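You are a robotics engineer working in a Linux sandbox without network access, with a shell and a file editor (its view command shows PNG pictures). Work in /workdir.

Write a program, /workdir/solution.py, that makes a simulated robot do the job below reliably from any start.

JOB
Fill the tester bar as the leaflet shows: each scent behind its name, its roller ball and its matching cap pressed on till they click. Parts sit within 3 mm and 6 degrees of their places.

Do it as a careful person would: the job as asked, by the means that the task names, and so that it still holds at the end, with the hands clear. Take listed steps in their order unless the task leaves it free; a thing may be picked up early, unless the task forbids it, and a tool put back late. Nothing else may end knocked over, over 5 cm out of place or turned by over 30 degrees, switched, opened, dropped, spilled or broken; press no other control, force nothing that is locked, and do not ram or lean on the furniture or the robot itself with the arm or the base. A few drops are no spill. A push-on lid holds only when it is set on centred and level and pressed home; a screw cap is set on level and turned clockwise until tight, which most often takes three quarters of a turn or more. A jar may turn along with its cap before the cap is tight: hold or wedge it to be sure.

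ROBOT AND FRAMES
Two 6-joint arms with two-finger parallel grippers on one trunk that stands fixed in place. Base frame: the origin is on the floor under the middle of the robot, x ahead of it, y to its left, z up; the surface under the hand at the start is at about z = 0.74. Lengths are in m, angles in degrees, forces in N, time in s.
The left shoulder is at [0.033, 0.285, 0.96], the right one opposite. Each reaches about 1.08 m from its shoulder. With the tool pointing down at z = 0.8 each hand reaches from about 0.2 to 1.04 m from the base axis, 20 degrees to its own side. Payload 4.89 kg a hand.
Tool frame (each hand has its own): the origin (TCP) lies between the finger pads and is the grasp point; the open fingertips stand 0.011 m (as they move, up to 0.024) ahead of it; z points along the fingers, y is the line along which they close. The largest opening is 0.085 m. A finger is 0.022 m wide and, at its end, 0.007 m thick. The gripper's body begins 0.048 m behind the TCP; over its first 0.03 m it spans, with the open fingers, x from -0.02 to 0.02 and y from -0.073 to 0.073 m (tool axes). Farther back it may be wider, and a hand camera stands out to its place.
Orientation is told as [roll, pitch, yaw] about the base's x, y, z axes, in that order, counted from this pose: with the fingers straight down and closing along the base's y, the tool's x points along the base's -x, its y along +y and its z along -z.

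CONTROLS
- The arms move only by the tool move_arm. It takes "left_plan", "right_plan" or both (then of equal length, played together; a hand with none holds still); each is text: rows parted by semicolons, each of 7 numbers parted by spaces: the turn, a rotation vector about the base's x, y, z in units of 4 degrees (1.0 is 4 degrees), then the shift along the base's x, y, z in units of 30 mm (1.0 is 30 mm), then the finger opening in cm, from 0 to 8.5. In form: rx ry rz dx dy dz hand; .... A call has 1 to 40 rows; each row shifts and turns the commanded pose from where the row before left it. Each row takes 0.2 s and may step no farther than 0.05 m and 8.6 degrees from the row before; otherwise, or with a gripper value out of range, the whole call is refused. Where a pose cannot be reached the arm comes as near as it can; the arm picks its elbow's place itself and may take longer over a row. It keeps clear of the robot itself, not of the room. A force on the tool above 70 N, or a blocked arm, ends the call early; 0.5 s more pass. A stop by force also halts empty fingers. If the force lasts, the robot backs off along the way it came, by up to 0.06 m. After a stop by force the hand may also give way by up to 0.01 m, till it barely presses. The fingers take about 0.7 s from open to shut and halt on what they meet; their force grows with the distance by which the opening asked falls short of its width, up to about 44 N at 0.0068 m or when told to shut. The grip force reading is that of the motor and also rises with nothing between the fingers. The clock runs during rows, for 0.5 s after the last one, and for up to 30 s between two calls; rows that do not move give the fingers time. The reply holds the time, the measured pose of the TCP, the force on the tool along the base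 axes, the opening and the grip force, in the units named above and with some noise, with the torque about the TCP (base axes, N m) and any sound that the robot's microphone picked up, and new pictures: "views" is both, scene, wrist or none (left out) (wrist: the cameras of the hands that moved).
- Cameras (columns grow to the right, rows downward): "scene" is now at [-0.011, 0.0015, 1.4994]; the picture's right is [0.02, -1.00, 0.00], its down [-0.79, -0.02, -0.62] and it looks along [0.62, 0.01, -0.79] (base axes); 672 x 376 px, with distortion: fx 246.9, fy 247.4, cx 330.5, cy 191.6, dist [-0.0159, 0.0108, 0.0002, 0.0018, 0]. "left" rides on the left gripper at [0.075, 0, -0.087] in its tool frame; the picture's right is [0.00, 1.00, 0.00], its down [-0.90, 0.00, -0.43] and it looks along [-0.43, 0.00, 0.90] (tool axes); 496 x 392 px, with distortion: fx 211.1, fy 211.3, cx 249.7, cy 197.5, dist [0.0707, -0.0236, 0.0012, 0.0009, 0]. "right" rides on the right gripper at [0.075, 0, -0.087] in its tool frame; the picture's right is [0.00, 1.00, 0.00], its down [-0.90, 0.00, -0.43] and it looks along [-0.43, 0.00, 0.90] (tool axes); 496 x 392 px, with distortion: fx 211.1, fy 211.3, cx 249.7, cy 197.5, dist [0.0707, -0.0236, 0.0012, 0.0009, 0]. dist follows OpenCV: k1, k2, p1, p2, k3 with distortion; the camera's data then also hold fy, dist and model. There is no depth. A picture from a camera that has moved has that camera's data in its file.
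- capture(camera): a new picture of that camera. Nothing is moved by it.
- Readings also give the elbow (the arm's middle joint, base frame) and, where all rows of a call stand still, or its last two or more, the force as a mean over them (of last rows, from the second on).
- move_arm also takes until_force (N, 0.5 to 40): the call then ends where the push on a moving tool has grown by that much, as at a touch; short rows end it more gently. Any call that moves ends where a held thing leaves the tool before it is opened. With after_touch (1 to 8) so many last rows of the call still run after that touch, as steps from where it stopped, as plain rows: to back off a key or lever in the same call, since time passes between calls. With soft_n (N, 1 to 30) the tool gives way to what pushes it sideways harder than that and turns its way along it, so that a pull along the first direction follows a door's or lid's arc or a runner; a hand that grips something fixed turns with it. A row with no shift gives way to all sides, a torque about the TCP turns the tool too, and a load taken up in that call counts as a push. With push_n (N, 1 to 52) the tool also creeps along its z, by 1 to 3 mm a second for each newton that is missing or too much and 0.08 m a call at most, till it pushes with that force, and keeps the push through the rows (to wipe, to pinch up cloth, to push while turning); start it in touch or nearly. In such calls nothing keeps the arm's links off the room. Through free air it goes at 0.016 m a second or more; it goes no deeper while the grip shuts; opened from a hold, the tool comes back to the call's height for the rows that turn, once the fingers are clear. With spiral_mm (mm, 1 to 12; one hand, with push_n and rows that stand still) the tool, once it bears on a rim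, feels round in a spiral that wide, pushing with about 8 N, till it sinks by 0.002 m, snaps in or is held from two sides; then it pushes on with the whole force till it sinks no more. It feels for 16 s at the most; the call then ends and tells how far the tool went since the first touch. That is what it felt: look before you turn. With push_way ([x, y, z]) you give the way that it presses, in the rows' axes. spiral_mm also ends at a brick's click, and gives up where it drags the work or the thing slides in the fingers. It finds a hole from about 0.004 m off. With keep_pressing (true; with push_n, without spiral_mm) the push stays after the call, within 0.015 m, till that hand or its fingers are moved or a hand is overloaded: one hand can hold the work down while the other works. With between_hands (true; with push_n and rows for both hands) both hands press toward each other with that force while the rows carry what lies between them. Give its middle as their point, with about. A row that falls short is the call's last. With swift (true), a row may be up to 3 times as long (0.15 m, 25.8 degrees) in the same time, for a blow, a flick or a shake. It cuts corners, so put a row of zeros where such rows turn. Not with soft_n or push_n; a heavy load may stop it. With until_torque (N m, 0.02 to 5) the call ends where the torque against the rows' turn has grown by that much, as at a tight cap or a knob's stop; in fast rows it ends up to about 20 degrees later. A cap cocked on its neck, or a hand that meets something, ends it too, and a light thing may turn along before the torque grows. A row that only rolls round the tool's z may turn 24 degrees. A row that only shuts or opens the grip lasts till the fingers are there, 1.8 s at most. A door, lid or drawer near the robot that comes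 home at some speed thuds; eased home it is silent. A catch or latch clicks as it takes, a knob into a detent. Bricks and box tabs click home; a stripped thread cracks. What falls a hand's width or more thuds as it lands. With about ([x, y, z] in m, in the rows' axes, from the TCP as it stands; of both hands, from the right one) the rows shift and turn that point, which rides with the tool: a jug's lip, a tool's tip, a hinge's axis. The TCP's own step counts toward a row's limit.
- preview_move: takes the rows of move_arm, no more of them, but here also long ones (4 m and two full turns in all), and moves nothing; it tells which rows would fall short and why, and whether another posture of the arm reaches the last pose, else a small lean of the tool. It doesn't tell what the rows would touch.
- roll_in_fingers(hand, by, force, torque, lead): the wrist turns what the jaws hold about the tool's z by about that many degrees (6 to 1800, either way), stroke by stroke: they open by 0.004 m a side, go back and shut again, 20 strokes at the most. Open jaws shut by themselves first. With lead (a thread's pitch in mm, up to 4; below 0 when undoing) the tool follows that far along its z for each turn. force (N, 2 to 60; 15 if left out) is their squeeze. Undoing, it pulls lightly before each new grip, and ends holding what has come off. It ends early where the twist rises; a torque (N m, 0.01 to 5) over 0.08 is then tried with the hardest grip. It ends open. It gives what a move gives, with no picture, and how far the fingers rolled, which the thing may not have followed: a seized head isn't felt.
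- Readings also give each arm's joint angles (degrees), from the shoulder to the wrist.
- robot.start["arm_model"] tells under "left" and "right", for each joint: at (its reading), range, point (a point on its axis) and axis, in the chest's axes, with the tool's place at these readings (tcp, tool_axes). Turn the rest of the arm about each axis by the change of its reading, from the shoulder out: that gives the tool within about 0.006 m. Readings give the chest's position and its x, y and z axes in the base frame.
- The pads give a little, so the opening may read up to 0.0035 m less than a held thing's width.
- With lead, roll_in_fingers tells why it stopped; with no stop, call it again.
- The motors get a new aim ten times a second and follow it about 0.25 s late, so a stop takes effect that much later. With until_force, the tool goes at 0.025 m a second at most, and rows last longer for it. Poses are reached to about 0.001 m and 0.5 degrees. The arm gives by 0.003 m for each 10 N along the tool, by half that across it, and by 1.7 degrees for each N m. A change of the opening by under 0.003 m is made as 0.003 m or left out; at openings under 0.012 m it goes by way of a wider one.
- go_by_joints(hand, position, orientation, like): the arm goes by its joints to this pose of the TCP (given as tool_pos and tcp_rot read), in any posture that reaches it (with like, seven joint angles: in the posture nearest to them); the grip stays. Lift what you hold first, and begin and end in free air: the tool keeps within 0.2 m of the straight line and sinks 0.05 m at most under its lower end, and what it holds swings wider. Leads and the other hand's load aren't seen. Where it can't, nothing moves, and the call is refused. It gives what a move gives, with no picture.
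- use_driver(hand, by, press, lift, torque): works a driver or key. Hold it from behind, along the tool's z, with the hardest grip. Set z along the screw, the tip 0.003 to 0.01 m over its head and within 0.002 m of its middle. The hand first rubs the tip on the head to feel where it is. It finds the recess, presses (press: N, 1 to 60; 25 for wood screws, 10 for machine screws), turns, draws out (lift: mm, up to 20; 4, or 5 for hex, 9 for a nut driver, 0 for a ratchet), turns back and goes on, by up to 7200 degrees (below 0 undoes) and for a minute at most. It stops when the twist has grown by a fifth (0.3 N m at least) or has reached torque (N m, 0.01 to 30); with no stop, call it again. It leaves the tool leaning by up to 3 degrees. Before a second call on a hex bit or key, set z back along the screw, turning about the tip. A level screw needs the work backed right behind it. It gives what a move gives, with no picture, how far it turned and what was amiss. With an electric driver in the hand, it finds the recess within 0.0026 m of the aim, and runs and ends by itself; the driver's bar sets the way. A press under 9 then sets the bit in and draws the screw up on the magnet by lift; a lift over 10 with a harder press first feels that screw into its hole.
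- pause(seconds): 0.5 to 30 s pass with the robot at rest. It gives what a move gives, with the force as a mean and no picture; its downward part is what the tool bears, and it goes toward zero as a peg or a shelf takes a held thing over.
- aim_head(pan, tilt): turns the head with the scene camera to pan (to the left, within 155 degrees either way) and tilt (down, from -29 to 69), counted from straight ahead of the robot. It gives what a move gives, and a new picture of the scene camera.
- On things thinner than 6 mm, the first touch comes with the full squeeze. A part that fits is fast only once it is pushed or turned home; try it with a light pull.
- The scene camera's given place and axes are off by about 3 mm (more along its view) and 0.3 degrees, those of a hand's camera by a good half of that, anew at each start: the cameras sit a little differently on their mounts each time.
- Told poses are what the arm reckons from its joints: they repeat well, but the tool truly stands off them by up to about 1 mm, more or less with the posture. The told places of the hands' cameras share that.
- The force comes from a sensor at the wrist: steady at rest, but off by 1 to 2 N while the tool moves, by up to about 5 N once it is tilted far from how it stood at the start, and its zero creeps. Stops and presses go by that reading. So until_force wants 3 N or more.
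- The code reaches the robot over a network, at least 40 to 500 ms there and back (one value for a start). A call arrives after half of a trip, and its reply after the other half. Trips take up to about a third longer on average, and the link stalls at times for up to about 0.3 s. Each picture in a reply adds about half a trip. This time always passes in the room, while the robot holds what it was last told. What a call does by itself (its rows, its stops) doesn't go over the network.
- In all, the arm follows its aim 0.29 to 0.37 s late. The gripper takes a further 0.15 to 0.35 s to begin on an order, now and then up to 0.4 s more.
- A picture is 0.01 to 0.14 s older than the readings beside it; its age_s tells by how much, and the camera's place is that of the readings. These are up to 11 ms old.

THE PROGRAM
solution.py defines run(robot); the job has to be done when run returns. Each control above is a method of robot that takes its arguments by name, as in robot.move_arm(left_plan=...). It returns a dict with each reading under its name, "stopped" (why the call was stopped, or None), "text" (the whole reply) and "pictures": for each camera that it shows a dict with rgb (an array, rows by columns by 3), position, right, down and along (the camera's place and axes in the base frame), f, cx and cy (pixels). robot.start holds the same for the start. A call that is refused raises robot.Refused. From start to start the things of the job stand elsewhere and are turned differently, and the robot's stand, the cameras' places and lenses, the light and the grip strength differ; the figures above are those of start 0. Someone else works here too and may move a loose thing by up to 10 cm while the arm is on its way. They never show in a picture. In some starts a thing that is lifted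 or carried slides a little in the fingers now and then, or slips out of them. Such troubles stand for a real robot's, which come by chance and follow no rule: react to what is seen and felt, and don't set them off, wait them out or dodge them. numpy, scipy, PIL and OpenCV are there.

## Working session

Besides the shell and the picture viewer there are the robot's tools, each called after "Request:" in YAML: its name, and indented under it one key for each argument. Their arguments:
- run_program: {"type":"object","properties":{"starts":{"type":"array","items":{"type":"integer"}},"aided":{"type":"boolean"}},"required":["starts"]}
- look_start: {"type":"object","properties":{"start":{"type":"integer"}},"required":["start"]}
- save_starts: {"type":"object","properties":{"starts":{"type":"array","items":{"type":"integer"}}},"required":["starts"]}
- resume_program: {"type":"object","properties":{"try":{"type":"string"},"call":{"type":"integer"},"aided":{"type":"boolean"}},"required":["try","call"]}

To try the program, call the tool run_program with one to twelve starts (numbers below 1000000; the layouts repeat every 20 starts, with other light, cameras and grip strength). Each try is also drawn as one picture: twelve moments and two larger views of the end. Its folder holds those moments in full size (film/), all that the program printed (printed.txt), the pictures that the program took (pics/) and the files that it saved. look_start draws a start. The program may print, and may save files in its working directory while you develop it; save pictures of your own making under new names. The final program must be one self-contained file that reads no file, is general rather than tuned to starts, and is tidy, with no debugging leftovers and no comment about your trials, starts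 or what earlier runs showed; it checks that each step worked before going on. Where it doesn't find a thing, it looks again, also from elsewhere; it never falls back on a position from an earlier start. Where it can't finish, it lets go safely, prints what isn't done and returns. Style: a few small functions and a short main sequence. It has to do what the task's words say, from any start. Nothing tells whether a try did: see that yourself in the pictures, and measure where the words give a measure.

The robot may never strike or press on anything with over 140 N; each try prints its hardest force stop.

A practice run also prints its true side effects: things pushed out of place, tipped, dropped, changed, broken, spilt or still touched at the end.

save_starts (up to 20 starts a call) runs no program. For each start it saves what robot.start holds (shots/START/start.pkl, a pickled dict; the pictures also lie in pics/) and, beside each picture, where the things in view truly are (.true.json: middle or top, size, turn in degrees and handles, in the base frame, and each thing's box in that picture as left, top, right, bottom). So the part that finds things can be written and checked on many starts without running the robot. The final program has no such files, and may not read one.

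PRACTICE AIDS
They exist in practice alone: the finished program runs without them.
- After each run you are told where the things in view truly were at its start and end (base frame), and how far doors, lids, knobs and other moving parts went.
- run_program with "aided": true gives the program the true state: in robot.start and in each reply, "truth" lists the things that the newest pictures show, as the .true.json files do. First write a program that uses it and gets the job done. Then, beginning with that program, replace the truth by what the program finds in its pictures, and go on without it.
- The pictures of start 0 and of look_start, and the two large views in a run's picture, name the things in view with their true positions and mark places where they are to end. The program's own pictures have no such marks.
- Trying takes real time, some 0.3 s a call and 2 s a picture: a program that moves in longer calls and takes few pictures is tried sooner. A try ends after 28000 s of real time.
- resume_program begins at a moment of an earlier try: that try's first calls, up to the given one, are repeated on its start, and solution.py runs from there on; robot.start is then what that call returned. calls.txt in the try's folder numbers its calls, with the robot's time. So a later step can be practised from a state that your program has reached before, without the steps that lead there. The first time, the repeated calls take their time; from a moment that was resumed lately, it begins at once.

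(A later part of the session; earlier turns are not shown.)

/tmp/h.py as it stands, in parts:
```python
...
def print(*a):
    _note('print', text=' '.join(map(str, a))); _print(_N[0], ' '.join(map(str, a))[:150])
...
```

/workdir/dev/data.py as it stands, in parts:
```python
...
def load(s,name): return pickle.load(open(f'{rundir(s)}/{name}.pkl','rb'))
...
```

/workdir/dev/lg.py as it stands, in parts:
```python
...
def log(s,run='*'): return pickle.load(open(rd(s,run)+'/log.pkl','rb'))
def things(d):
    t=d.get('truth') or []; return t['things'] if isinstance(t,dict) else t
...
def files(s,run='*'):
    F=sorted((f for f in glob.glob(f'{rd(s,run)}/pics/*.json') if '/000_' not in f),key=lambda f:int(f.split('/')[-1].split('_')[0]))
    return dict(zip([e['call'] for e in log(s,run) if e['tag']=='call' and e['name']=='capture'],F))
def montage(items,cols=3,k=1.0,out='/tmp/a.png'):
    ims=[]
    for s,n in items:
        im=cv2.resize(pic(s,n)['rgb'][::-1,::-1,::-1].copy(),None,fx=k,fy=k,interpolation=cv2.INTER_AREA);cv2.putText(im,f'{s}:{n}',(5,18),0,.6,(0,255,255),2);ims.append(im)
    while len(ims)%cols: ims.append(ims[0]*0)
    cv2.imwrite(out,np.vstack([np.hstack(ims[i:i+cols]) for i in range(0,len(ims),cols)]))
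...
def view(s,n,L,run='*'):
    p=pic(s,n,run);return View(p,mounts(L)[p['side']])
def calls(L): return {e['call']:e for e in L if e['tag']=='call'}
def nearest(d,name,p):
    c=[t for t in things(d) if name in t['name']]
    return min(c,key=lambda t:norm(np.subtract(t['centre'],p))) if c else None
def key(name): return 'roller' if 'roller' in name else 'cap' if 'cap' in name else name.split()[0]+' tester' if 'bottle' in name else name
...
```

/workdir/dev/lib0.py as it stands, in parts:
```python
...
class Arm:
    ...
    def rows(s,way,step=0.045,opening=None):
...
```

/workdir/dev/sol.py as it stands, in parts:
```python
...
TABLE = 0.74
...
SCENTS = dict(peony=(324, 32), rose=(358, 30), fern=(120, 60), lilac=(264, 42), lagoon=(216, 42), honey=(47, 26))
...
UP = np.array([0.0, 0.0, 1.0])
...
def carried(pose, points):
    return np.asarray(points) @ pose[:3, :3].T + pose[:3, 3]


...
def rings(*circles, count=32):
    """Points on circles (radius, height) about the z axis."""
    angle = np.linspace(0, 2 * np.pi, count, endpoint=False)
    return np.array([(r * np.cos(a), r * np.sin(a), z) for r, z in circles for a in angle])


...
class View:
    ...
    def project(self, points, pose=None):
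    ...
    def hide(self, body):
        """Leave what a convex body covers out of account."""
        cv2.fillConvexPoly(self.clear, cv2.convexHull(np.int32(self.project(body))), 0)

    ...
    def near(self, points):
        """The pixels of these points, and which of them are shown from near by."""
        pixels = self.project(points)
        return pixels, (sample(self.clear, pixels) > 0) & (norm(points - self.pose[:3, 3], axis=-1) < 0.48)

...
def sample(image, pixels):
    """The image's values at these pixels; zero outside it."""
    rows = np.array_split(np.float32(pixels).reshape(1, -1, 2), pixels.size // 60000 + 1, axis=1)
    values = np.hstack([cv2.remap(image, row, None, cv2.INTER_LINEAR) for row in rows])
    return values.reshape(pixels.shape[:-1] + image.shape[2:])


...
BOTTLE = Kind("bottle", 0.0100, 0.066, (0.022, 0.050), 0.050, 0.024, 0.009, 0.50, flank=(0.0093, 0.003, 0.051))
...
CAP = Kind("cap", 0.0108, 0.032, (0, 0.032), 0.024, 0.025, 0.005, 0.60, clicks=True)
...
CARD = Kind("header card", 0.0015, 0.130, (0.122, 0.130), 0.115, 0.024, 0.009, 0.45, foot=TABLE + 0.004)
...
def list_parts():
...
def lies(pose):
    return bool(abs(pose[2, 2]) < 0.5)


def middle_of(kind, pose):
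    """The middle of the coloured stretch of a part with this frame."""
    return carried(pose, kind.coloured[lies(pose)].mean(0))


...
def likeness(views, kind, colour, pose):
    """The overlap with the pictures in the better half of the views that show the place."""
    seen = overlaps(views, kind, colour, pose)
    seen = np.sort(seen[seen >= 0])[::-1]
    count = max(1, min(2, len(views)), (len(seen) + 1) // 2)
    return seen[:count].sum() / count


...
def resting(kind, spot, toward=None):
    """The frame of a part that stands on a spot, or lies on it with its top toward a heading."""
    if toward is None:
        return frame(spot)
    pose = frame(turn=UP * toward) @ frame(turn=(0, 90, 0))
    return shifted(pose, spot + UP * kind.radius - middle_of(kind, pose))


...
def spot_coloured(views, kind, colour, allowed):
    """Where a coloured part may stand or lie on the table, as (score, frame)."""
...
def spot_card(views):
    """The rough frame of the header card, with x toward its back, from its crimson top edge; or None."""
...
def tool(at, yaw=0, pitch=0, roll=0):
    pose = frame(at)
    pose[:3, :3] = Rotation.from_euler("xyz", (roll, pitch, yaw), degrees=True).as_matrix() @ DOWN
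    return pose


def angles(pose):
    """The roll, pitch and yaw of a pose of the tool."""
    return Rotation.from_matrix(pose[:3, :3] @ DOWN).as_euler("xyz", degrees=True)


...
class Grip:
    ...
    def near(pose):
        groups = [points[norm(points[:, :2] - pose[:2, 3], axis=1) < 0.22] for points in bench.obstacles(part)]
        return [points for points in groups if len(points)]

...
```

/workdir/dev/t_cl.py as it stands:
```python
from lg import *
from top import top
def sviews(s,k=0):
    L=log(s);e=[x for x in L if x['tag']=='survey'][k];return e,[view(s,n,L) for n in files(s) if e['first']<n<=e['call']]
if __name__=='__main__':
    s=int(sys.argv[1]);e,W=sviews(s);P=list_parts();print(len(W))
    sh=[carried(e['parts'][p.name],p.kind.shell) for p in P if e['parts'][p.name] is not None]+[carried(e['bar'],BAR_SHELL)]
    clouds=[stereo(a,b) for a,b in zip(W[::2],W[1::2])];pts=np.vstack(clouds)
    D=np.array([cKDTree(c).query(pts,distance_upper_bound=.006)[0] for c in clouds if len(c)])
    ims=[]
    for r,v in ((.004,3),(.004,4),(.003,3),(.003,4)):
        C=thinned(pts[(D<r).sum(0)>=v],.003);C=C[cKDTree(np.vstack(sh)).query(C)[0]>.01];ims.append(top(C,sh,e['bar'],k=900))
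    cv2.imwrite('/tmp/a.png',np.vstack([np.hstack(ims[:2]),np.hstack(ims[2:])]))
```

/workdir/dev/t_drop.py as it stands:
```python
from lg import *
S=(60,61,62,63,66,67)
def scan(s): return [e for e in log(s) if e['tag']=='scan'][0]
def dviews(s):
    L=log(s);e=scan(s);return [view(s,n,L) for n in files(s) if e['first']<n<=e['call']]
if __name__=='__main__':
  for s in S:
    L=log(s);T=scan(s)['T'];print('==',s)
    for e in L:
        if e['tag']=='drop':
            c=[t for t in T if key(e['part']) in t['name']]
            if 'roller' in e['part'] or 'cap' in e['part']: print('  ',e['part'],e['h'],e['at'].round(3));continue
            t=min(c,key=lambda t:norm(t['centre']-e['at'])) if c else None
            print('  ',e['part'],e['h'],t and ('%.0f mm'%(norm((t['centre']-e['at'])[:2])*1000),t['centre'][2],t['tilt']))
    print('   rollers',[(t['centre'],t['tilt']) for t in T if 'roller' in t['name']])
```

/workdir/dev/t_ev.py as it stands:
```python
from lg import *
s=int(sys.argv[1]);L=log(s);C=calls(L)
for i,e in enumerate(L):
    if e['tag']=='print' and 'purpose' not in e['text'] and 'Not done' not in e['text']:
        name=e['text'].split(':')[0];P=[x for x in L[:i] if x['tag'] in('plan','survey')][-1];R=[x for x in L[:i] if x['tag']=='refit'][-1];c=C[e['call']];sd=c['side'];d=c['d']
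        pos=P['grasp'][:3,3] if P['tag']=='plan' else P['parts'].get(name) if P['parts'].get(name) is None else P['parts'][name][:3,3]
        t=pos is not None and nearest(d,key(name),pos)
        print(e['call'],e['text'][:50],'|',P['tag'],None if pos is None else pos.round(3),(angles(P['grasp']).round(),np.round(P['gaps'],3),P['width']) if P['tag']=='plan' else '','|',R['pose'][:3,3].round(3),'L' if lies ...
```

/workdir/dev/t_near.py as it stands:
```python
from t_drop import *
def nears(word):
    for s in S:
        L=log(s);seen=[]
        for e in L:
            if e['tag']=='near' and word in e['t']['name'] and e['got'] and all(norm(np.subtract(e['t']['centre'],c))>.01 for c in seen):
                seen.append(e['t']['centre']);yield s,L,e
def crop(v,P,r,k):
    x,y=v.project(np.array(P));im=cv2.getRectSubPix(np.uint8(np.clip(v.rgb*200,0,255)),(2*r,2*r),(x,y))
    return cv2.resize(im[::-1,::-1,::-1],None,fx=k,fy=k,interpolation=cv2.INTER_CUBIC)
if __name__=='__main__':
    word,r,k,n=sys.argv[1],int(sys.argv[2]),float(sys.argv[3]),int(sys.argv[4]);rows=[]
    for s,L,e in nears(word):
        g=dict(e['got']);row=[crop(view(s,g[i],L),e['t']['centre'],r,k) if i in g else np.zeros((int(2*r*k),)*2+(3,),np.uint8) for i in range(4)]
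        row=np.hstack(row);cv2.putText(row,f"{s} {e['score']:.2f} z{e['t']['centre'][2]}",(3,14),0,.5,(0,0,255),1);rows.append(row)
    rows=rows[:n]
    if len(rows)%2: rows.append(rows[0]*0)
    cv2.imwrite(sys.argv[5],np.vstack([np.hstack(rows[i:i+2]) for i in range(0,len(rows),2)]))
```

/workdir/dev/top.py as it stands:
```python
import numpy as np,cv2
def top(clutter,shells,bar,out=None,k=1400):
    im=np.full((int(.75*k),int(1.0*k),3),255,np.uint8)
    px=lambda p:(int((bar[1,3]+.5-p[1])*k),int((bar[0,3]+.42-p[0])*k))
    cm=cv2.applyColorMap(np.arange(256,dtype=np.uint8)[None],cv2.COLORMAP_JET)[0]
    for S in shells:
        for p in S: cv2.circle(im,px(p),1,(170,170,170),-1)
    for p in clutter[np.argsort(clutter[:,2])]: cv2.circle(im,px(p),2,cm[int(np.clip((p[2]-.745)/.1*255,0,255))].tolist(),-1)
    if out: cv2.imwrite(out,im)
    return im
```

```bash
cd /workdir/dev; python3 lg.py 98 880 926 roller | cut -c1-260
```

```text
880 cap r
   * refit {'ok': np.True_, 'part': 'honey roller ball', 'pose': [0.675, -0.3557, 0.7463, 0.0, 0.0, 1.0], 'n': 2}
881 mov r t1328 [0.6826, -0.3561, 0.827] [0.0, 23.8, -0.3] F[0.5, 0.5, -0.7] w0.0259 | [0.662, -0.365, 0.761] y-9 t90
882 mov r t1332 [0.6831, -0.3562, 0.7838] [-0.1, 23.8, -0.3] F[1.1, 0.1, 4.1] w0.0259 uf8 | [0.676, -0.356, 0.757] y-87 t0
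883 mov r t1333 [0.6833, -0.3567, 0.7841] [0.0, 23.8, -0.2] F[0.4, -0.8, 5.4] w0.0127 | [0.674, -0.356, 0.759] y-85 t15
   * pick {'part': 'honey roller ball', 'held': [-0.0077, 0.0, 0.0376, 0.41, 0.0, -0.91]}
884 mov r t1335 [0.6822, -0.3562, 0.9525] [0.2, 23.8, -0.2] F[0.3, 0.1, -1.3] w0.0127 | [0.673, -0.355, 0.927] y-85 t15
885 mov r t1336 [0.6837, -0.3567, 0.9547] [0.2, 23.8, -0.2] F[0.0, 0.5, -1.0] w0.0127 | [0.674, -0.355, 0.93] y-85 t15
886 mov r t1338 [0.6697, -0.198, 0.955] [-0.2, 23.9, 0.1] F[0.5, 0.2, -1.3] w0.0127 | [0.66, -0.197, 0.93] y-84 t15
887 cap r
   * sight_bar {'ok': True, 'bar': [0.5931, -0.1104, 0.774, 0.0, 0.0, 1.0]}
888 mov r t1340 [0.5995, -0.2068, 0.9548] [-0.3, 23.9, -70.2] F[1.4, 0.5, 0.1] w0.0127 | [0.597, -0.198, 0.93] y-155 t14
889 mov r t1342 [0.5995, -0.2055, 0.8621] [0.4, 23.8, -70.1] F[0.9, -0.2, 0.8] w0.0127 | [0.597, -0.196, 0.837] y-155 t15
890 mov r t1343 [0.5997, -0.2058, 0.8619] [0.3, 23.9, -70.1] F[0.9, 0.5, 0.7] w0.0127 | [0.597, -0.197, 0.837] y-155 t15
891 mov r t1344 [0.5994, -0.2069, 0.8609] [0.3, 23.9, -70.2] F[0.8, 0.8, 0.5] w0.0127 | [0.597, -0.198, 0.836] y-155 t15
892 mov r t1345 [0.5987, -0.206, 0.8622] [0.3, 23.8, -70.1] F[0.7, 0.6, 0.6] w0.0127 | [0.596, -0.197, 0.837] y-155 t15
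893 mov r t1348 [0.5998, -0.2067, 0.852] [0.3, 23.9, -70.1] F[1.0, 0.3, 1.2] w0.0127 uf12 TOUCH | [0.597, -0.197, 0.827] y-157 t16
894 mov r t1348 [0.5988, -0.2065, 0.8596] [0.3, 23.9, -70.1] F[0.7, 0.4, 0.1] w0.0127 | [0.596, -0.197, 0.834] y-157 t16
895 mov r t1350 [0.6009, -0.2057, 0.8619] [-0.2, 24.1, -70.4] F[0.6, 0.6, 0.3] w0.0127 | [0.598, -0.196, 0.837] y-157 t16
896 mov r t1351 [0.6008, -0.2058, 0.8618] [-0.2, 24.1, -70.3] F[0.5, 0.7, 0.2] w0.0127 | [0.598, -0.196, 0.837] y-157 t16
897 mov r t1352 [0.6007, -0.2068, 0.8607] [-0.2, 24.1, -70.3] F[0.6, 0.4, 0.2] w0.0127 | [0.598, -0.197, 0.836] y-157 t16
898 mov r t1353 [0.6005, -0.2068, 0.8617] [-0.2, 24.1, -70.3] F[0.6, 0.2, 0.2] w0.0127 | [0.598, -0.197, 0.837] y-157 t16
899 mov r t1355 [0.6008, -0.2064, 0.8522] [0.2, 24.3, -70.2] F[0.5, 0.1, 2.0] w0.0127 uf12 TOUCH | [0.598, -0.196, 0.827] y-158 t19
900 mov r t1356 [0.5996, -0.2059, 0.8597] [-0.1, 23.9, -70.3] F[0.6, 0.2, 0.3] w0.0127 | [0.597, -0.196, 0.835] y-158 t18
901 mov r t1357 [0.5993, -0.207, 0.8619] [-0.1, 23.9, -70.3] F[0.6, 0.3, 0.2] w0.0127 | [0.596, -0.197, 0.837] y-158 t18
902 mov r t1358 [0.5984, -0.2058, 0.8613] [-0.1, 23.9, -70.3] F[0.8, 0.5, 0.4] w0.0127 | [0.596, -0.196, 0.836] y-158 t18
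903 mov r t1361 [0.5988, -0.2053, 0.8525] [0.0, 24.0, -69.8] F[0.6, 0.1, 2.0] w0.0125 uf12 TOUCH | [0.596, -0.194, 0.828] y-159 t25
904 mov r t1362 [0.5986, -0.2065, 0.8609] [-0.1, 24.0, -69.8] F[0.7, 0.3, 0.2] w0.0125 | [0.595, -0.195, 0.836] y-159 t25
905 mov r t1363 [0.6, -0.2047, 0.8609] [0.0, 24.0, -70.3] F[0.6, 0.3, 0.2] w0.0125 | [0.597, -0.193, 0.836] y-159 t25
906 mov r t1364 [0.5999, -0.2057, 0.8611] [0.0, 24.0, -70.3] F[0.5, 0.3, 0.6] w0.0125 | [0.597, -0.194, 0.836] y-159 t25
907 mov r t1366 [0.5998, -0.2053, 0.8519] [0.1, 24.2, -70.2] F[0.8, 0.1, 0.6] w0.0125 uf12 TOUCH | [0.596, -0.193, 0.827] y-161 t34
908 mov r t1367 [0.5998, -0.2052, 0.8603] [0.1, 24.3, -70.2] F[0.6, 0.7, 0.2] w0.0125 | [0.596, -0.193, 0.836] y-161 t34
909 mov r t1368 [0.5984, -0.2069, 0.8614] [-0.1, 23.9, -70.3] F[0.7, 0.7, 0.2] w0.0125 | [0.595, -0.195, 0.837] y-161 t33
910 mov r t1369 [0.5992, -0.2069, 0.8613] [-0.1, 23.9, -70.3] F[0.9, 0.6, 0.0] w0.0125 | [0.596, -0.195, 0.836] y-161 t33
911 mov r t1372 [0.5994, -0.2079, 0.8488] [0.1, 24.0, -70.3] F[1.0, 0.5, 0.6] w0.012 uf12 TOUCH | [0.595, -0.193, 0.825] y-166 t56
   * insert {'part': 'honey roller ball', 'ok': True, 'goal': [0.5966, -0.1984, 0.808, 0.0, 0.0, 1.0], 'pose': [0.5967, -0.2001, 0.8113, -0.0, -0.0, 1.0]}
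912 mov r t1373 [0.5995, -0.2079, 0.8491] [0.1, 24.0, -70.3] F[0.8, 0.6, 0.7] w0.0257 | [0.594, -0.154, 0.82] y-106 t0
913 mov r t1374 [0.5988, -0.2079, 0.8743] [0.2, 23.9, -70.3] F[0.5, 0.1, 0.2] w0.0257 | [0.594, -0.154, 0.82] y-106 t0
914 mov r t1376 [0.5972, -0.1975, 0.8695] [-0.3, 0.0, -70.4] F[0.5, -0.6, -0.2] w0.0257 | [0.594, -0.154, 0.82] y-106 t0
915 mov r t1378 [0.5973, -0.1978, 0.8696] [-0.4, 0.0, -70.4] F[0.7, -0.6, -0.3] w0.0 | [0.594, -0.154, 0.82] y-106 t0
916 mov r t1381 [0.597, -0.1976, 0.8441] [-0.4, 0.0, -70.4] F[0.7, -0.2, -0.1] w0.0 uf10 | [0.594, -0.154, 0.82] y-106 t0
917 mov r t1382 [0.5969, -0.1977, 0.8411] [-0.4, 0.0, -70.4] F[0.8, -0.1, -0.3] w0.0 | [0.594, -0.154, 0.82] y-106 t0
918 mov r t1383 [0.5972, -0.1975, 0.8399] [-0.3, -0.1, -70.4] F[0.4, -0.5, 3.8] w0.0 | [0.594, -0.154, 0.82] y-106 t0
919 mov r t1385 [0.5977, -0.1973, 0.8399] [-0.2, -0.1, -70.4] F[-0.6, -0.8, 9.2] w0.0 | [0.594, -0.154, 0.82] y-106 t0
920 mov r t1386 [0.5977, -0.1973, 0.8399] [-0.2, -0.1, -70.4] F[-2.5, -0.4, 16.1] w0.0 | [0.594, -0.154, 0.82] y-106 t0
921 mov r t1387 [0.5979, -0.1969, 0.8397] [-0.1, -0.1, -70.4] F[-3.3, -0.2, 24.8] w0.0 | [0.594, -0.154, 0.82] y-106 t0
922 mov r t1388 [0.5977, -0.1971, 0.8396] [0.0, -0.1, -70.4] F[-4.2, -0.1, 29.3] w0.0 | [0.594, -0.154, 0.82] y-106 t0
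923 mov r t1389 [0.5977, -0.1971, 0.8395] [0.1, -0.1, -70.4] F[-6.0, -0.6, 36.6] w0.0 | [0.594, -0.154, 0.82] y-106 t0
924 mov r t1391 [0.5977, -0.1971, 0.8395] [0.1, -0.2, -70.4] F[-7.7, -1.0, 43.4] w0.0 | [0.594, -0.154, 0.82] y-106 t0
925 mov r t1392 [0.5976, -0.1971, 0.8395] [0.2, -0.2, -70.4] F[-9.3, -1.7, 50.8] w0.0 | [0.594, -0.154, 0.82] y-106 t0
   * print {'text': 'honey roller ball: it did not click'}
926 mov r t1393 [0.5963, -0.198, 0.9326] [-0.3, 0.0, -70.4] F[0.8, -0.4, -0.9] w0.0 | [0.594, -0.154, 0.82] y-106 t0
```

```bash
cd /workdir/dev; python3 lg.py 98 1020 1033 roller | cut -c1-260; python3 t_ev.py 79 | cut -c1-330; python3 - <<'EOF'
from lg import *
import os
for r in sorted(glob.glob('/workdir/runs/01[34]_start*')):
    if not os.path.exists(r+'/log.pkl'): continue
    L=pickle.load(open(r+'/log.pkl','rb'))
    for i,e in enumerate(L):
        if e['tag']=='plan' and abs(angles(e['grasp'])[1])>45 and 'roller' in e['part']:
            j=next((k for k in range(i+1,len(L)) if L[k]['tag'] in('pick','print')),None)
            s=e['side'];cs=[x for x in L[i:j] if x['tag']=='call' and s+'_tool_pos' in x['d']][-3:]
            o=[]
            for c in cs:
                d=c['d'];P=tool(d[s+'_tool_pos'],*d[s+'_tcp_rot'][::-1]);t=nearest(d,'roller',P[:3,3])
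                o.append(f"w{d[s+'_gripper_width']*1000:.1f} z{P[2,3]:.4f} F{d[s+'_ft_force'][2]}"+(str((carried(inv(P),t['centre'])*1000).round().astype(int)) if t else ''))
            print(r.split('/')[-1],cs[-1]['call'],L[j]['tag'],s[0],' | '.join(o))
EOF
```

```text
1020 mov r t1531 [0.3802, 0.0001, 0.8307] [0.5, 0.2, -90.1] F[0.7, -0.5, -0.2] w0.0847 | [0.382, 0.0, 0.746] y1 t90
1021 cap r
   * refit {'ok': np.True_, 'part': 'peony roller ball', 'pose': [0.3817, -0.0114, 0.7465, -0.1, 0.99, 0.0], 'n': 2}
   * right_way_round {'part': 'peony roller ball', 'pose': [0.3817, -0.0114, 0.7465, -0.1, 0.99, 0.0], 'n': 2}
   * plan {'part': 'peony roller ball', 'side': 'right', 'grasp': [0.3788, 0.0162, 0.7652, 0.0, 50.0, 96.0], 'release': [0.3613, 0.0, 0.7678, 0.0, -40.0, -0.0], 'width': 0.013, 'gaps': [0.099, 0.148]}
1022 mov r t1533 [0.3796, -0.0005, 0.9556] [0.5, 0.2, -90.1] F[0.7, -0.5, -0.9] w0.0847 | [0.382, 0.0, 0.746] y1 t90
1023 mov r t1540 [0.3804, 0.0178, 0.9555] [-0.2, 49.9, 96.2] F[1.3, -1.1, -4.5] w0.0847 | [0.382, 0.0, 0.746] y1 t90
1024 mov r t1541 [0.3789, 0.0162, 0.9557] [-0.3, 49.9, 95.5] F[1.4, -1.3, -4.6] w0.0847 | [0.382, 0.0, 0.746] y1 t90
1025 cap r
   * refit {'ok': np.True_, 'part': 'peony roller ball', 'pose': [0.3804, -0.0098, 0.7465, -0.09, 1.0, 0.0], 'n': 1}
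1026 mov r t1543 [0.3778, 0.0177, 0.954] [0.7, 50.3, 95.8] F[1.3, -1.2, -4.2] w0.0259 | [0.587, -0.067, 0.82] y-156 t0
1027 mov r t1545 [0.377, 0.0178, 0.8202] [-0.3, 49.9, 94.9] F[1.5, -1.1, -4.2] w0.0259 | [0.587, -0.067, 0.82] y-156 t0
1028 cap r
   * refit {'ok': np.True_, 'part': 'peony roller ball', 'pose': [0.3797, -0.0097, 0.7465, 0.04, 1.0, 0.0], 'n': 2}
1029 mov r t1546 [0.3806, 0.0178, 0.8105] [-0.2, 50.2, 87.6] F[1.1, -1.0, -4.4] w0.0259 | [0.591, -0.111, 0.82] y-157 t0
1030 mov r t1549 [0.3813, 0.0183, 0.7651] [-0.2, 50.2, 87.7] F[1.3, -1.3, -4.2] w0.0259 uf8 | [0.591, -0.111, 0.82] y-157 t0
1031 mov r t1551 [0.3811, 0.0191, 0.766] [-0.3, 49.8, 87.6] F[1.5, 0.4, -1.7] w0.0091 | [0.591, -0.111, 0.82] y-157 t0
1032 mov r t1552 [0.3814, 0.0177, 0.7649] [-0.3, 49.8, 87.6] F[0.9, -1.1, -4.5] w0.0259 | [0.591, -0.111, 0.82] y-157 t0
   * print {'text': 'peony roller ball: the fingers did not get it'}
1033 mov r t1554 [0.381, 0.018, 0.9558] [-0.3, 49.6, 87.6] F[1.2, -0.7, -4.6] w0.0259 | [0.591, -0.111, 0.82] y-157 t0
268 honey bottle: no hand can get at it | survey [0.809 0.115 0.751]  | [0.856 0.183 0.74 ] S 2 | tcp None | true None
337 honey bottle: no hand can get at it | survey [0.809 0.116 0.751]  | [0.856 0.183 0.74 ] S 2 | tcp None | true None
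408 honey bottle: no hand can get at it | survey [0.808 0.116 0.751]  | [0.856 0.183 0.74 ] S 2 | tcp None | true None
483 honey bottle: it is not where it was | plan [0.802 0.126 0.805] (array([0., 0., 0.]), array([0.012, 0.022]), 0.02) | [0.807 0.124 0.74 ] S 1 | tcp None | true ([0.806, 0.138, 0.75], 90)
560 honey bottle: it is not where it was | plan [0.802 0.156 0.805] (array([0., 0., 0.]), array([0.012, 0.022]), 0.02) | [0.804 0.159 0.739] S 2 | tcp None | true None
950 lagoon roller ball: the fingers did not get it | plan [0.38  0.018 0.765] (array([-0., 50., 91.]), array([0.121, 0.179]), 0.013) | [ 0.378 -0.011  0.747] L 2 | tcp [0.3805, 0.0168, 0.7646] | true ([0.611, 0.057, 0.82], 0)
013_start70 672 pick r w25.5 z0.8105 F-0.8[ -13 -176  -29] | w25.5 z0.7644 F-1.1[  22 -176  -59] | w13.2 z0.7646 F-1.2[  22 -176  -59]
013_start71 668 pick r w25.7 z0.8108 F1.3[-39   0  55] | w25.7 z0.7649 F1.2[-4 -1 25] | w13.2 z0.7651 F1.3[-3  0 24]
013_start71 862 pick r w25.9 z0.8101 F0.7[-38   1  53] | w25.9 z0.7658 F1.2[-4  1 24] | w12.7 z0.7657 F1.4[-5  0 25]
013_start74 687 pick r w26.0 z0.8096 F-1.7[-39   0  53] | w26.0 z0.7661 F-1.9[-5  0 25] | w13.2 z0.7661 F-2.0[-5  1 24]
013_start78 1066 pick r w26.1 z0.8095 F2.3[-40  -1  51] | w26.1 z0.7656 F2.4[-6 -1 24] | w13.2 z0.7656 F2.5[-5  0 24]
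014_start79 950 print r w25.5 z0.7647 F0.5[   8 -227  -78] | w0.0 z0.7646 F0.9[   8 -227  -78] | w26.0 z0.7646 F0.7[   8 -227  -78]
014_start87 971 pick r w26.0 z0.8107 F2.1[  3 220 -11] | w26.0 z0.7646 F1.4[ 39 220 -41] | w13.2 z0.7646 F1.4[ 39 220 -40]
014_start96 606 pick r w25.6 z0.8108 F0.4[-38  -1  54] | w25.6 z0.7644 F0.2[-3 -1 24] | w13.2 z0.7646 F0.4[-3  0 24]
014_start98 1032 print r w25.9 z0.7651 F-4.2[ 119 -215   58] | w9.1 z0.7660 F-1.7[ 119 -215   59] | w25.9 z0.7649 F-4.5[ 119 -215   57]
014_start98 1360 pick r w25.7 z0.8099 F-0.1[-39   0  53] | w25.7 z0.7662 F0.1[-6  0 24] | w13.2 z0.7662 F0.2[-6  0 24]
```

```bash
cd /workdir/dev; python3 lg.py 79 928 951 roller | cut -c1-250; python3 - <<'EOF'
from lg import *
L=log(79)
for e in L:
    if e['tag']=='call' and 950<e['call']<1100:
        for t in things(e['d']):
            if 'roller' in t['name'] and t['centre'][2]<.79: print(e['call'],t['centre'],t['yaw'],t['tilt']);break
        else: continue
        break
EOF
```

```text
928 mov r t1450 [0.3804, -0.0038, 0.995] [0.0, 15.3, -90.2] F[0.3, 1.1, -1.0] w0.0132 | [0.614, -0.031, 0.82] y-168 t0
929 mov r t1452 [0.3805, -0.0039, 0.7975] [-0.1, 15.1, -90.2] F[0.2, 1.2, -0.4] w0.0132 | [0.614, -0.031, 0.82] y-168 t0
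930 mov r t1457 [0.3805, -0.0039, 0.768] [-0.1, 15.1, -90.2] F[0.1, 0.6, -0.1] w0.0132 uf5 TOUCH | [0.614, -0.031, 0.82] y-168 t0
931 mov r t1458 [0.3805, -0.0038, 0.768] [-0.1, 15.1, -90.2] F[0.1, 0.5, -0.6] w0.026 | [0.614, -0.031, 0.82] y-168 t0
932 mov r t1460 [0.3802, -0.0042, 0.9547] [-0.1, 15.1, -90.2] F[0.5, 0.8, -1.2] w0.026 | [0.614, -0.031, 0.82] y-168 t0
933 mov r t1462 [0.3804, -0.0001, 0.9556] [0.2, -0.3, -89.7] F[0.0, -0.8, -0.4] w0.0848 | [0.614, -0.031, 0.82] y-168 t0
934 mov r t1464 [0.3799, 0.0003, 0.8309] [-0.3, 0.1, -90.2] F[0.9, -0.9, 0.4] w0.0848 | [0.614, -0.031, 0.82] y-168 t0
935 cap r
936 mov r t1466 [0.3794, 0.0002, 0.9556] [-0.2, 0.2, -90.2] F[0.6, -1.1, 0.5] w0.0848 | [0.614, -0.031, 0.82] y-168 t0
937 mov r t1471 [0.3793, 0.0004, 0.9555] [-0.1, 0.1, 90.0] F[0.3, -0.5, -0.3] w0.0848 | [0.614, -0.031, 0.82] y-168 t0
938 mov r t1473 [0.3811, 0.0, 0.8313] [0.1, -0.2, 89.9] F[0.4, -0.2, -0.9] w0.0848 | [0.614, -0.031, 0.82] y-168 t0
939 cap r
   * refit {'ok': np.True_, 'part': 'lagoon roller ball', 'pose': [0.3798, 0.0108, 0.7465, 0.02, -1.0, 0.0], 'n': 2}
   * right_way_round {'part': 'lagoon roller ball', 'pose': [0.3803, -0.0102, 0.7465, -0.02, 1.0, -0.0], 'n': 2}
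   * plan {'part': 'lagoon roller ball', 'side': 'right', 'grasp': [0.3796, 0.0176, 0.7652, -0.0, 50.0, 91.0], 'release': [0.3613, 0.0, 0.7678, -0.0, -40.0, -0.0], 'width': 0.013, 'gaps': [0.1207, 0.1787]}
940 mov r t1475 [0.3804, -0.0004, 0.955] [0.0, -0.2, 89.9] F[0.2, -0.3, -0.6] w0.0848 | [0.614, -0.031, 0.82] y-168 t0
941 mov r t1477 [0.3802, 0.0186, 0.9551] [0.2, 50.1, 91.9] F[0.8, -2.6, -0.1] w0.0848 | [0.611, 0.057, 0.82] y-90 t0
942 mov r t1478 [0.379, 0.0173, 0.9547] [0.3, 50.1, 91.5] F[1.1, -2.7, -0.7] w0.0848 | [0.611, 0.057, 0.82] y-90 t0
943 cap r
   * refit {'ok': np.True_, 'part': 'lagoon roller ball', 'pose': [0.38, -0.0122, 0.7465, -0.09, 1.0, -0.0], 'n': 1}
944 mov r t1481 [0.3778, 0.015, 0.9553] [-0.5, 49.8, 94.7] F[1.3, -1.8, -0.4] w0.0255 | [0.611, 0.057, 0.82] y-90 t0
945 mov r t1482 [0.3771, 0.0152, 0.8197] [-0.3, 50.1, 94.8] F[0.6, -1.1, -0.1] w0.0255 | [0.611, 0.057, 0.82] y-90 t0
946 cap r
   * refit {'ok': np.True_, 'part': 'lagoon roller ball', 'pose': [0.3783, -0.0113, 0.7465, 0.06, 1.0, -0.0], 'n': 2}
947 mov r t1484 [0.3804, 0.0163, 0.8103] [0.3, 49.9, 86.6] F[0.5, -2.2, 0.2] w0.0255 | [0.611, 0.057, 0.82] y-90 t0
948 mov r t1488 [0.3805, 0.0168, 0.7647] [0.3, 49.9, 86.7] F[0.5, -2.0, 0.5] w0.0255 uf8 | [0.611, 0.057, 0.82] y-90 t0
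949 mov r t1489 [0.3804, 0.0168, 0.7646] [0.3, 49.9, 86.7] F[0.5, -2.2, 0.9] w0.0 | [0.611, 0.057, 0.82] y-90 t0
950 mov r t1491 [0.3805, 0.0168, 0.7646] [0.3, 49.9, 86.7] F[0.5, -2.1, 0.7] w0.026 | [0.611, 0.057, 0.82] y-90 t0
   * print {'text': 'lagoon roller ball: the fingers did not get it'}
951 mov r t1493 [0.3806, 0.0169, 0.9553] [0.3, 49.7, 86.7] F[0.8, -2.2, -0.6] w0.026 | [0.611, 0.057, 0.82] y-90 t0
951 [0.665, -0.256, 0.757] -78.0 0
```

```bash
cd /workdir/dev; cat > t_ud.py <<'EOF'
from lg import *
def crop(v,P,r,k):
    x,y=v.project(np.array(P));im=cv2.getRectSubPix(np.uint8(np.clip(v.rgb*200,0,255)),(2*r,2*r),(x,y))
    return cv2.resize(im[::-1,::-1,::-1],None,fx=k,fy=k,interpolation=cv2.INTER_CUBIC)
L=log(98);F=files(98);rows=[]
for i,e in enumerate(L):
    if e['tag']=='refit' and 'cap' in e['part'] and not lies(e['pose']) and e['n']==2 and e['ok']:
        ns=[n for n in F if n<=e['call']][-2:]
        top=carried(e['pose'],UP*.032)
        im=np.vstack([crop(view(98,n,L),top,30,2.5) for n in ns]);cv2.putText(im,e['part'][:5]+str(e['call']),(3,14),0,.5,(0,0,255),1);rows.append(im)
cv2.imwrite('/tmp/a.png',np.hstack(rows[:9]))
EOF
python3 t_ud.py
```

```text
(no output)
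```

View /tmp/a.png

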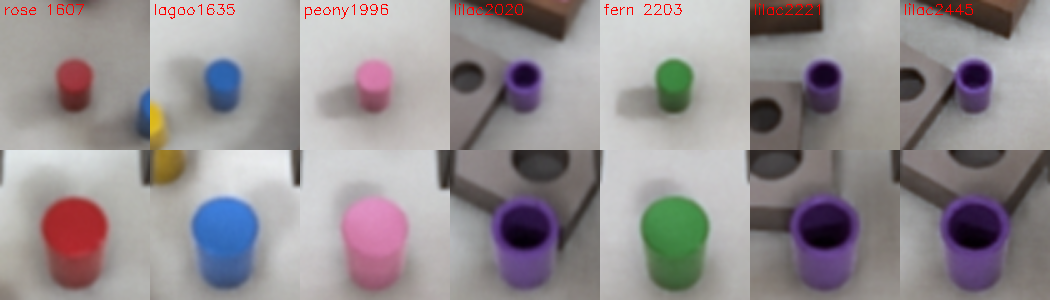

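```bash
cd /workdir/dev; cat > t_ud2.py <<'EOF'
from t_cl import *
def hollow(views,pose):
    out=[]
    for v in views:
        px,sh=v.near(carried(pose,np.vstack([CAP.telltale,rings((0.0095,CAP.height),count=16)])))
        if sh.all():
            a=sample(v.rgb.max(2),px);out.append(np.median(a[:16])/np.median(a[16:]))
    return np.array(out)
for s,ks in ((98,(0,18,19,21)),(96,(0,)),(91,(0,)),(87,(0,)),(86,(0,)),(79,(0,)),(75,(0,)),(70,(0,)),(71,(0,)),(52,(0,))):
    for k in ks:
        e,W=sviews(s,k);o=[]
        for n,p in e['parts'].items():
            if 'cap' in n and p is not None and not lies(p):
                h=hollow(W,p);o.append(f"{n[:3]} {np.median(h):.2f}({len(h)})")
        print(s,k,' '.join(o))
EOF
python3 t_ud2.py
```

```text
98 0 ros 1.04(18) lag 1.10(18) hon 1.09(17)
98 18 peo 1.06(13) lil 0.38(16) hon 1.08(17)
98 19 lil 0.40(12) hon 1.06(18)
98 21 lil 0.39(16) hon 1.07(18)
96 0 peo 1.11(18) ros 1.08(20) lag 1.09(19)
91 0 peo 1.11(18) ros 1.12(20) fer 1.04(16) lil 1.10(15) hon 1.10(17)
87 0 ros 1.07(20) fer 1.04(17) lil 1.05(15) lag 1.10(17)
86 0 peo 1.10(14) lil 1.10(15) lag 1.11(17) hon 1.09(18)
79 0 peo 1.08(16) ros 1.12(22) fer 1.07(18) lag 1.10(20) hon 1.07(15)
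75 0 peo 1.11(16) ros 1.10(19) fer 1.04(17) lag 1.10(17) hon 1.10(18)
70 0 peo 1.09(16) ros 1.07(20) fer 1.06(17) lag 1.10(15)
71 0 peo 1.09(18) ros 1.12(20) fer 1.04(16) lil 1.08(15) hon 1.11(17)
52 0 peo 1.09(15) ros 1.12(18) lil 1.07(15) lag 1.12(19) hon 1.06(15)
```

```bash
cd /workdir/dev; python3 t_ev.py 87 | cut -c1-250 | head -12; python3 t_loc.py 87:1 87:2 87:3
```

```text
286 fern bottle: the fingers did not get it | plan [0.68  0.064 0.806] (array([0., 0., 0.]), array([0.025, 0.022]), 0.02) | [0.68  0.064 0.744] S 2 | tcp [0.6799, 0.0635, 0.8094] | true ([0.434, -0.134, 0.75], 90)
368 fern bottle: it is not where it was | plan [0.68  0.064 0.806] (array([0., 0., 0.]), array([0.025, 0.022]), 0.02) | [0.679 0.07  0.738] S 2 | tcp None | true ([0.434, -0.134, 0.75], 90)
449 fern bottle: the fingers did not get it | plan [0.68  0.063 0.806] (array([0., 0., 0.]), array([0.024, 0.022]), 0.02) | [0.68  0.064 0.744] S 2 | tcp [0.6792, 0.0635, 0.8083] | true ([0.434, -0.134, 0.75], 90)
525 fern bottle: it is not where it was | plan [0.67  0.053 0.804] (array([0., 0., 0.]), array([0.034, 0.022]), 0.02) | [0.678 0.057 0.739] S 1 | tcp None | true ([0.434, -0.134, 0.75], 90)
606 fern bottle: the fingers did not get it | plan [0.68  0.064 0.806] (array([0., 0., 0.]), array([0.025, 0.022]), 0.02) | [0.68  0.064 0.744] S 2 | tcp [0.6798, 0.0636, 0.8086] | true ([0.434, -0.134, 0.75], 90)
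87:1 33s header card S [0.756 0.142 0.809] ? 5 (0.809, 2)
87:2 23s header card S [0.756 0.142 0.809] ? 5 (0.809, 2)
87:3 26s header card S [0.754 0.142 0.809] ? 7 (0.809, 2)
```

```bash
cd /workdir/dev; cat > t_off.py <<'EOF'
from t_cl import *
from t_near import crop
s,k,scent=int(sys.argv[1]),int(sys.argv[2]),sys.argv[3];P=np.array(eval(sys.argv[4]))
e,W=sviews(s,k)
class B0(Bench):
    def __init__(s): s.parts,s.misses=list_parts(),[]
b=B0();b.bar=e['bar']
c=spot_card(W)
for v in W: v.hide(carried(c,CARD.shell))
for kind in (BOTTLE,CAP):
    for sc,p in spot_coloured(W,kind,SCENTS[scent],b.loose): print(kind.name,'L' if lies(p) else 'S',middle_of(kind,p).round(3),round(sc,2),round(likeness(W,kind,SCENTS[scent],p),2))
print([round(likeness(W,BOTTLE,SCENTS[scent],resting(BOTTLE,np.r_[P[:2],TABLE],t)),2) for t in range(0,180,15)])
V=[v for v in W if v.near(P[None])[1].all()]
print(len(V))
ims=[crop(v,P,40,2) for v in V[:14]]
while len(ims)%7: ims.append(ims[0]*0)
cv2.imwrite('/tmp/a.png',np.vstack([np.hstack(ims[i:i+7]) for i in range(0,len(ims),7)]))
EOF
python3 t_off.py 87 1 fern "(.434,-.134,.75)"
```

```text
bottle S [0.68  0.064 0.777] 0.83 0.63
bottle S [ 0.427 -0.142  0.776] 0.67 0.59
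bottle S [ 0.427 -0.119  0.776] 0.61 0.54
bottle S [0.67  0.052 0.775] 0.67 0.57
bottle L [ 0.434 -0.13   0.75 ] 1.04 0.84
cap S [0.679 0.064 0.755] 1.13 0.81
cap S [ 0.434 -0.135  0.755] 0.85 0.69
cap L [ 0.434 -0.138  0.75 ] 1.14 0.82
[np.float64(0.35), np.float64(0.37), np.float64(0.38), np.float64(0.44), np.float64(0.57), np.float64(0.72), np.float64(0.79), np.float64(0.62), np.float64(0.48), np.float64(0.38), np.float64(0.35), np.float64(0.36)]
12
```

View /tmp/a.png

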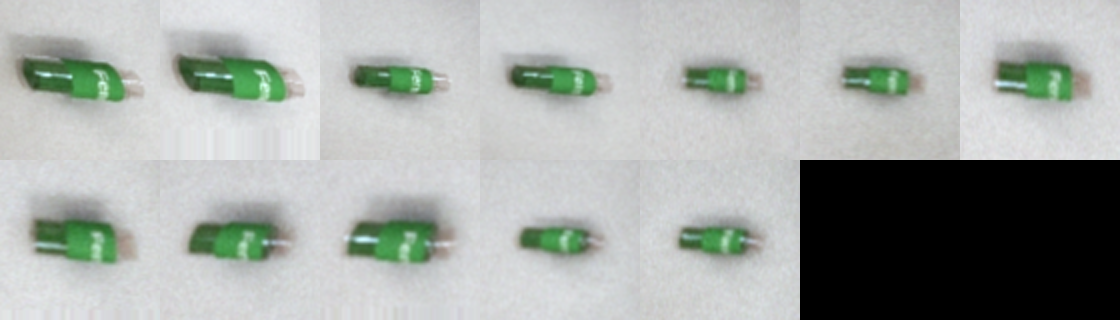

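```bash
cd /workdir/dev; cat > t_pf.py <<'EOF'
from lg import *
import os,collections
D=collections.defaultdict(list);Wd=collections.defaultdict(list)
for r in sorted(glob.glob('/workdir/runs/01[134]_start*'))+sorted(glob.glob('/workdir/runs/009_start*')):
    if not os.path.exists(r+'/log.pkl'): continue
    L=pickle.load(open(r+'/log.pkl','rb'));C=calls(L)
    for i,e in enumerate(L):
        if e['tag']=='plan': P=e
        if e['tag']=='call' and e['args'].get('until_force')==8:
            s=e['side'];a=C[e['call']-1]
            if a['name']=='capture': a=C[e['call']-2]
            k=key(P['part']).split()[-1];df=e['d'][s+'_ft_force'][2]-a['d'][s+'_ft_force'][2]
            D[k].append(df)
            n=C[e['call']+1]['d'];Wd[k].append(n.get(s+'_gripper_width',0)*1000)
            if df>1.5: print(r[-11:],e['call'],P['part'],round(df,1),angles(P['grasp']).round(),n.get(s+'_gripper_width'))
for k,v in D.items(): print(k,len(v),np.percentile(v,[0,1,50,99,100]).round(1),np.percentile(Wd[k],[0,1,5,50,95,99,100]).round(1))
EOF
python3 t_pf.py
```

```text
013_start76 1108 honey roller ball 2.0 [-0. 15.  2.] 0.0256
013_start78 1316 rose roller ball 1.7 [ 0.  0. 89.] 0.036
013_start78 1883 lilac cap 1.7 [ 0.  0. 80.] 0.0453
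014_start98 882 honey roller ball 4.8 [ 0. 24.  0.] 0.0127
009_start40 256 peony roller ball 2.2 [ 0.  0. 15.] 0.0133
tester 181 [-1.3 -1.   0.1  1.2  1.5] [ 0.   0.  19.5 19.9 20.1 33.2 33.5]
roller 202 [-10.7  -1.4   0.1   2.    4.8] [ 0.   9.1 12.7 13.2 22.8 35.9 36.3]
cap 231 [-1.  -0.9  0.   1.   1.7] [ 0.  20.7 21.1 21.3 31.8 32.1 45.3]
cup 45 [-0.7 -0.7  0.   0.8  0.9] [ 0.  14.6 33.2 33.6 34.  34.1 34.1]
card 26 [-0.7 -0.7  0.   0.8  0.9] [2.7 2.7 2.7 2.8 2.9 3.  3. ]
```

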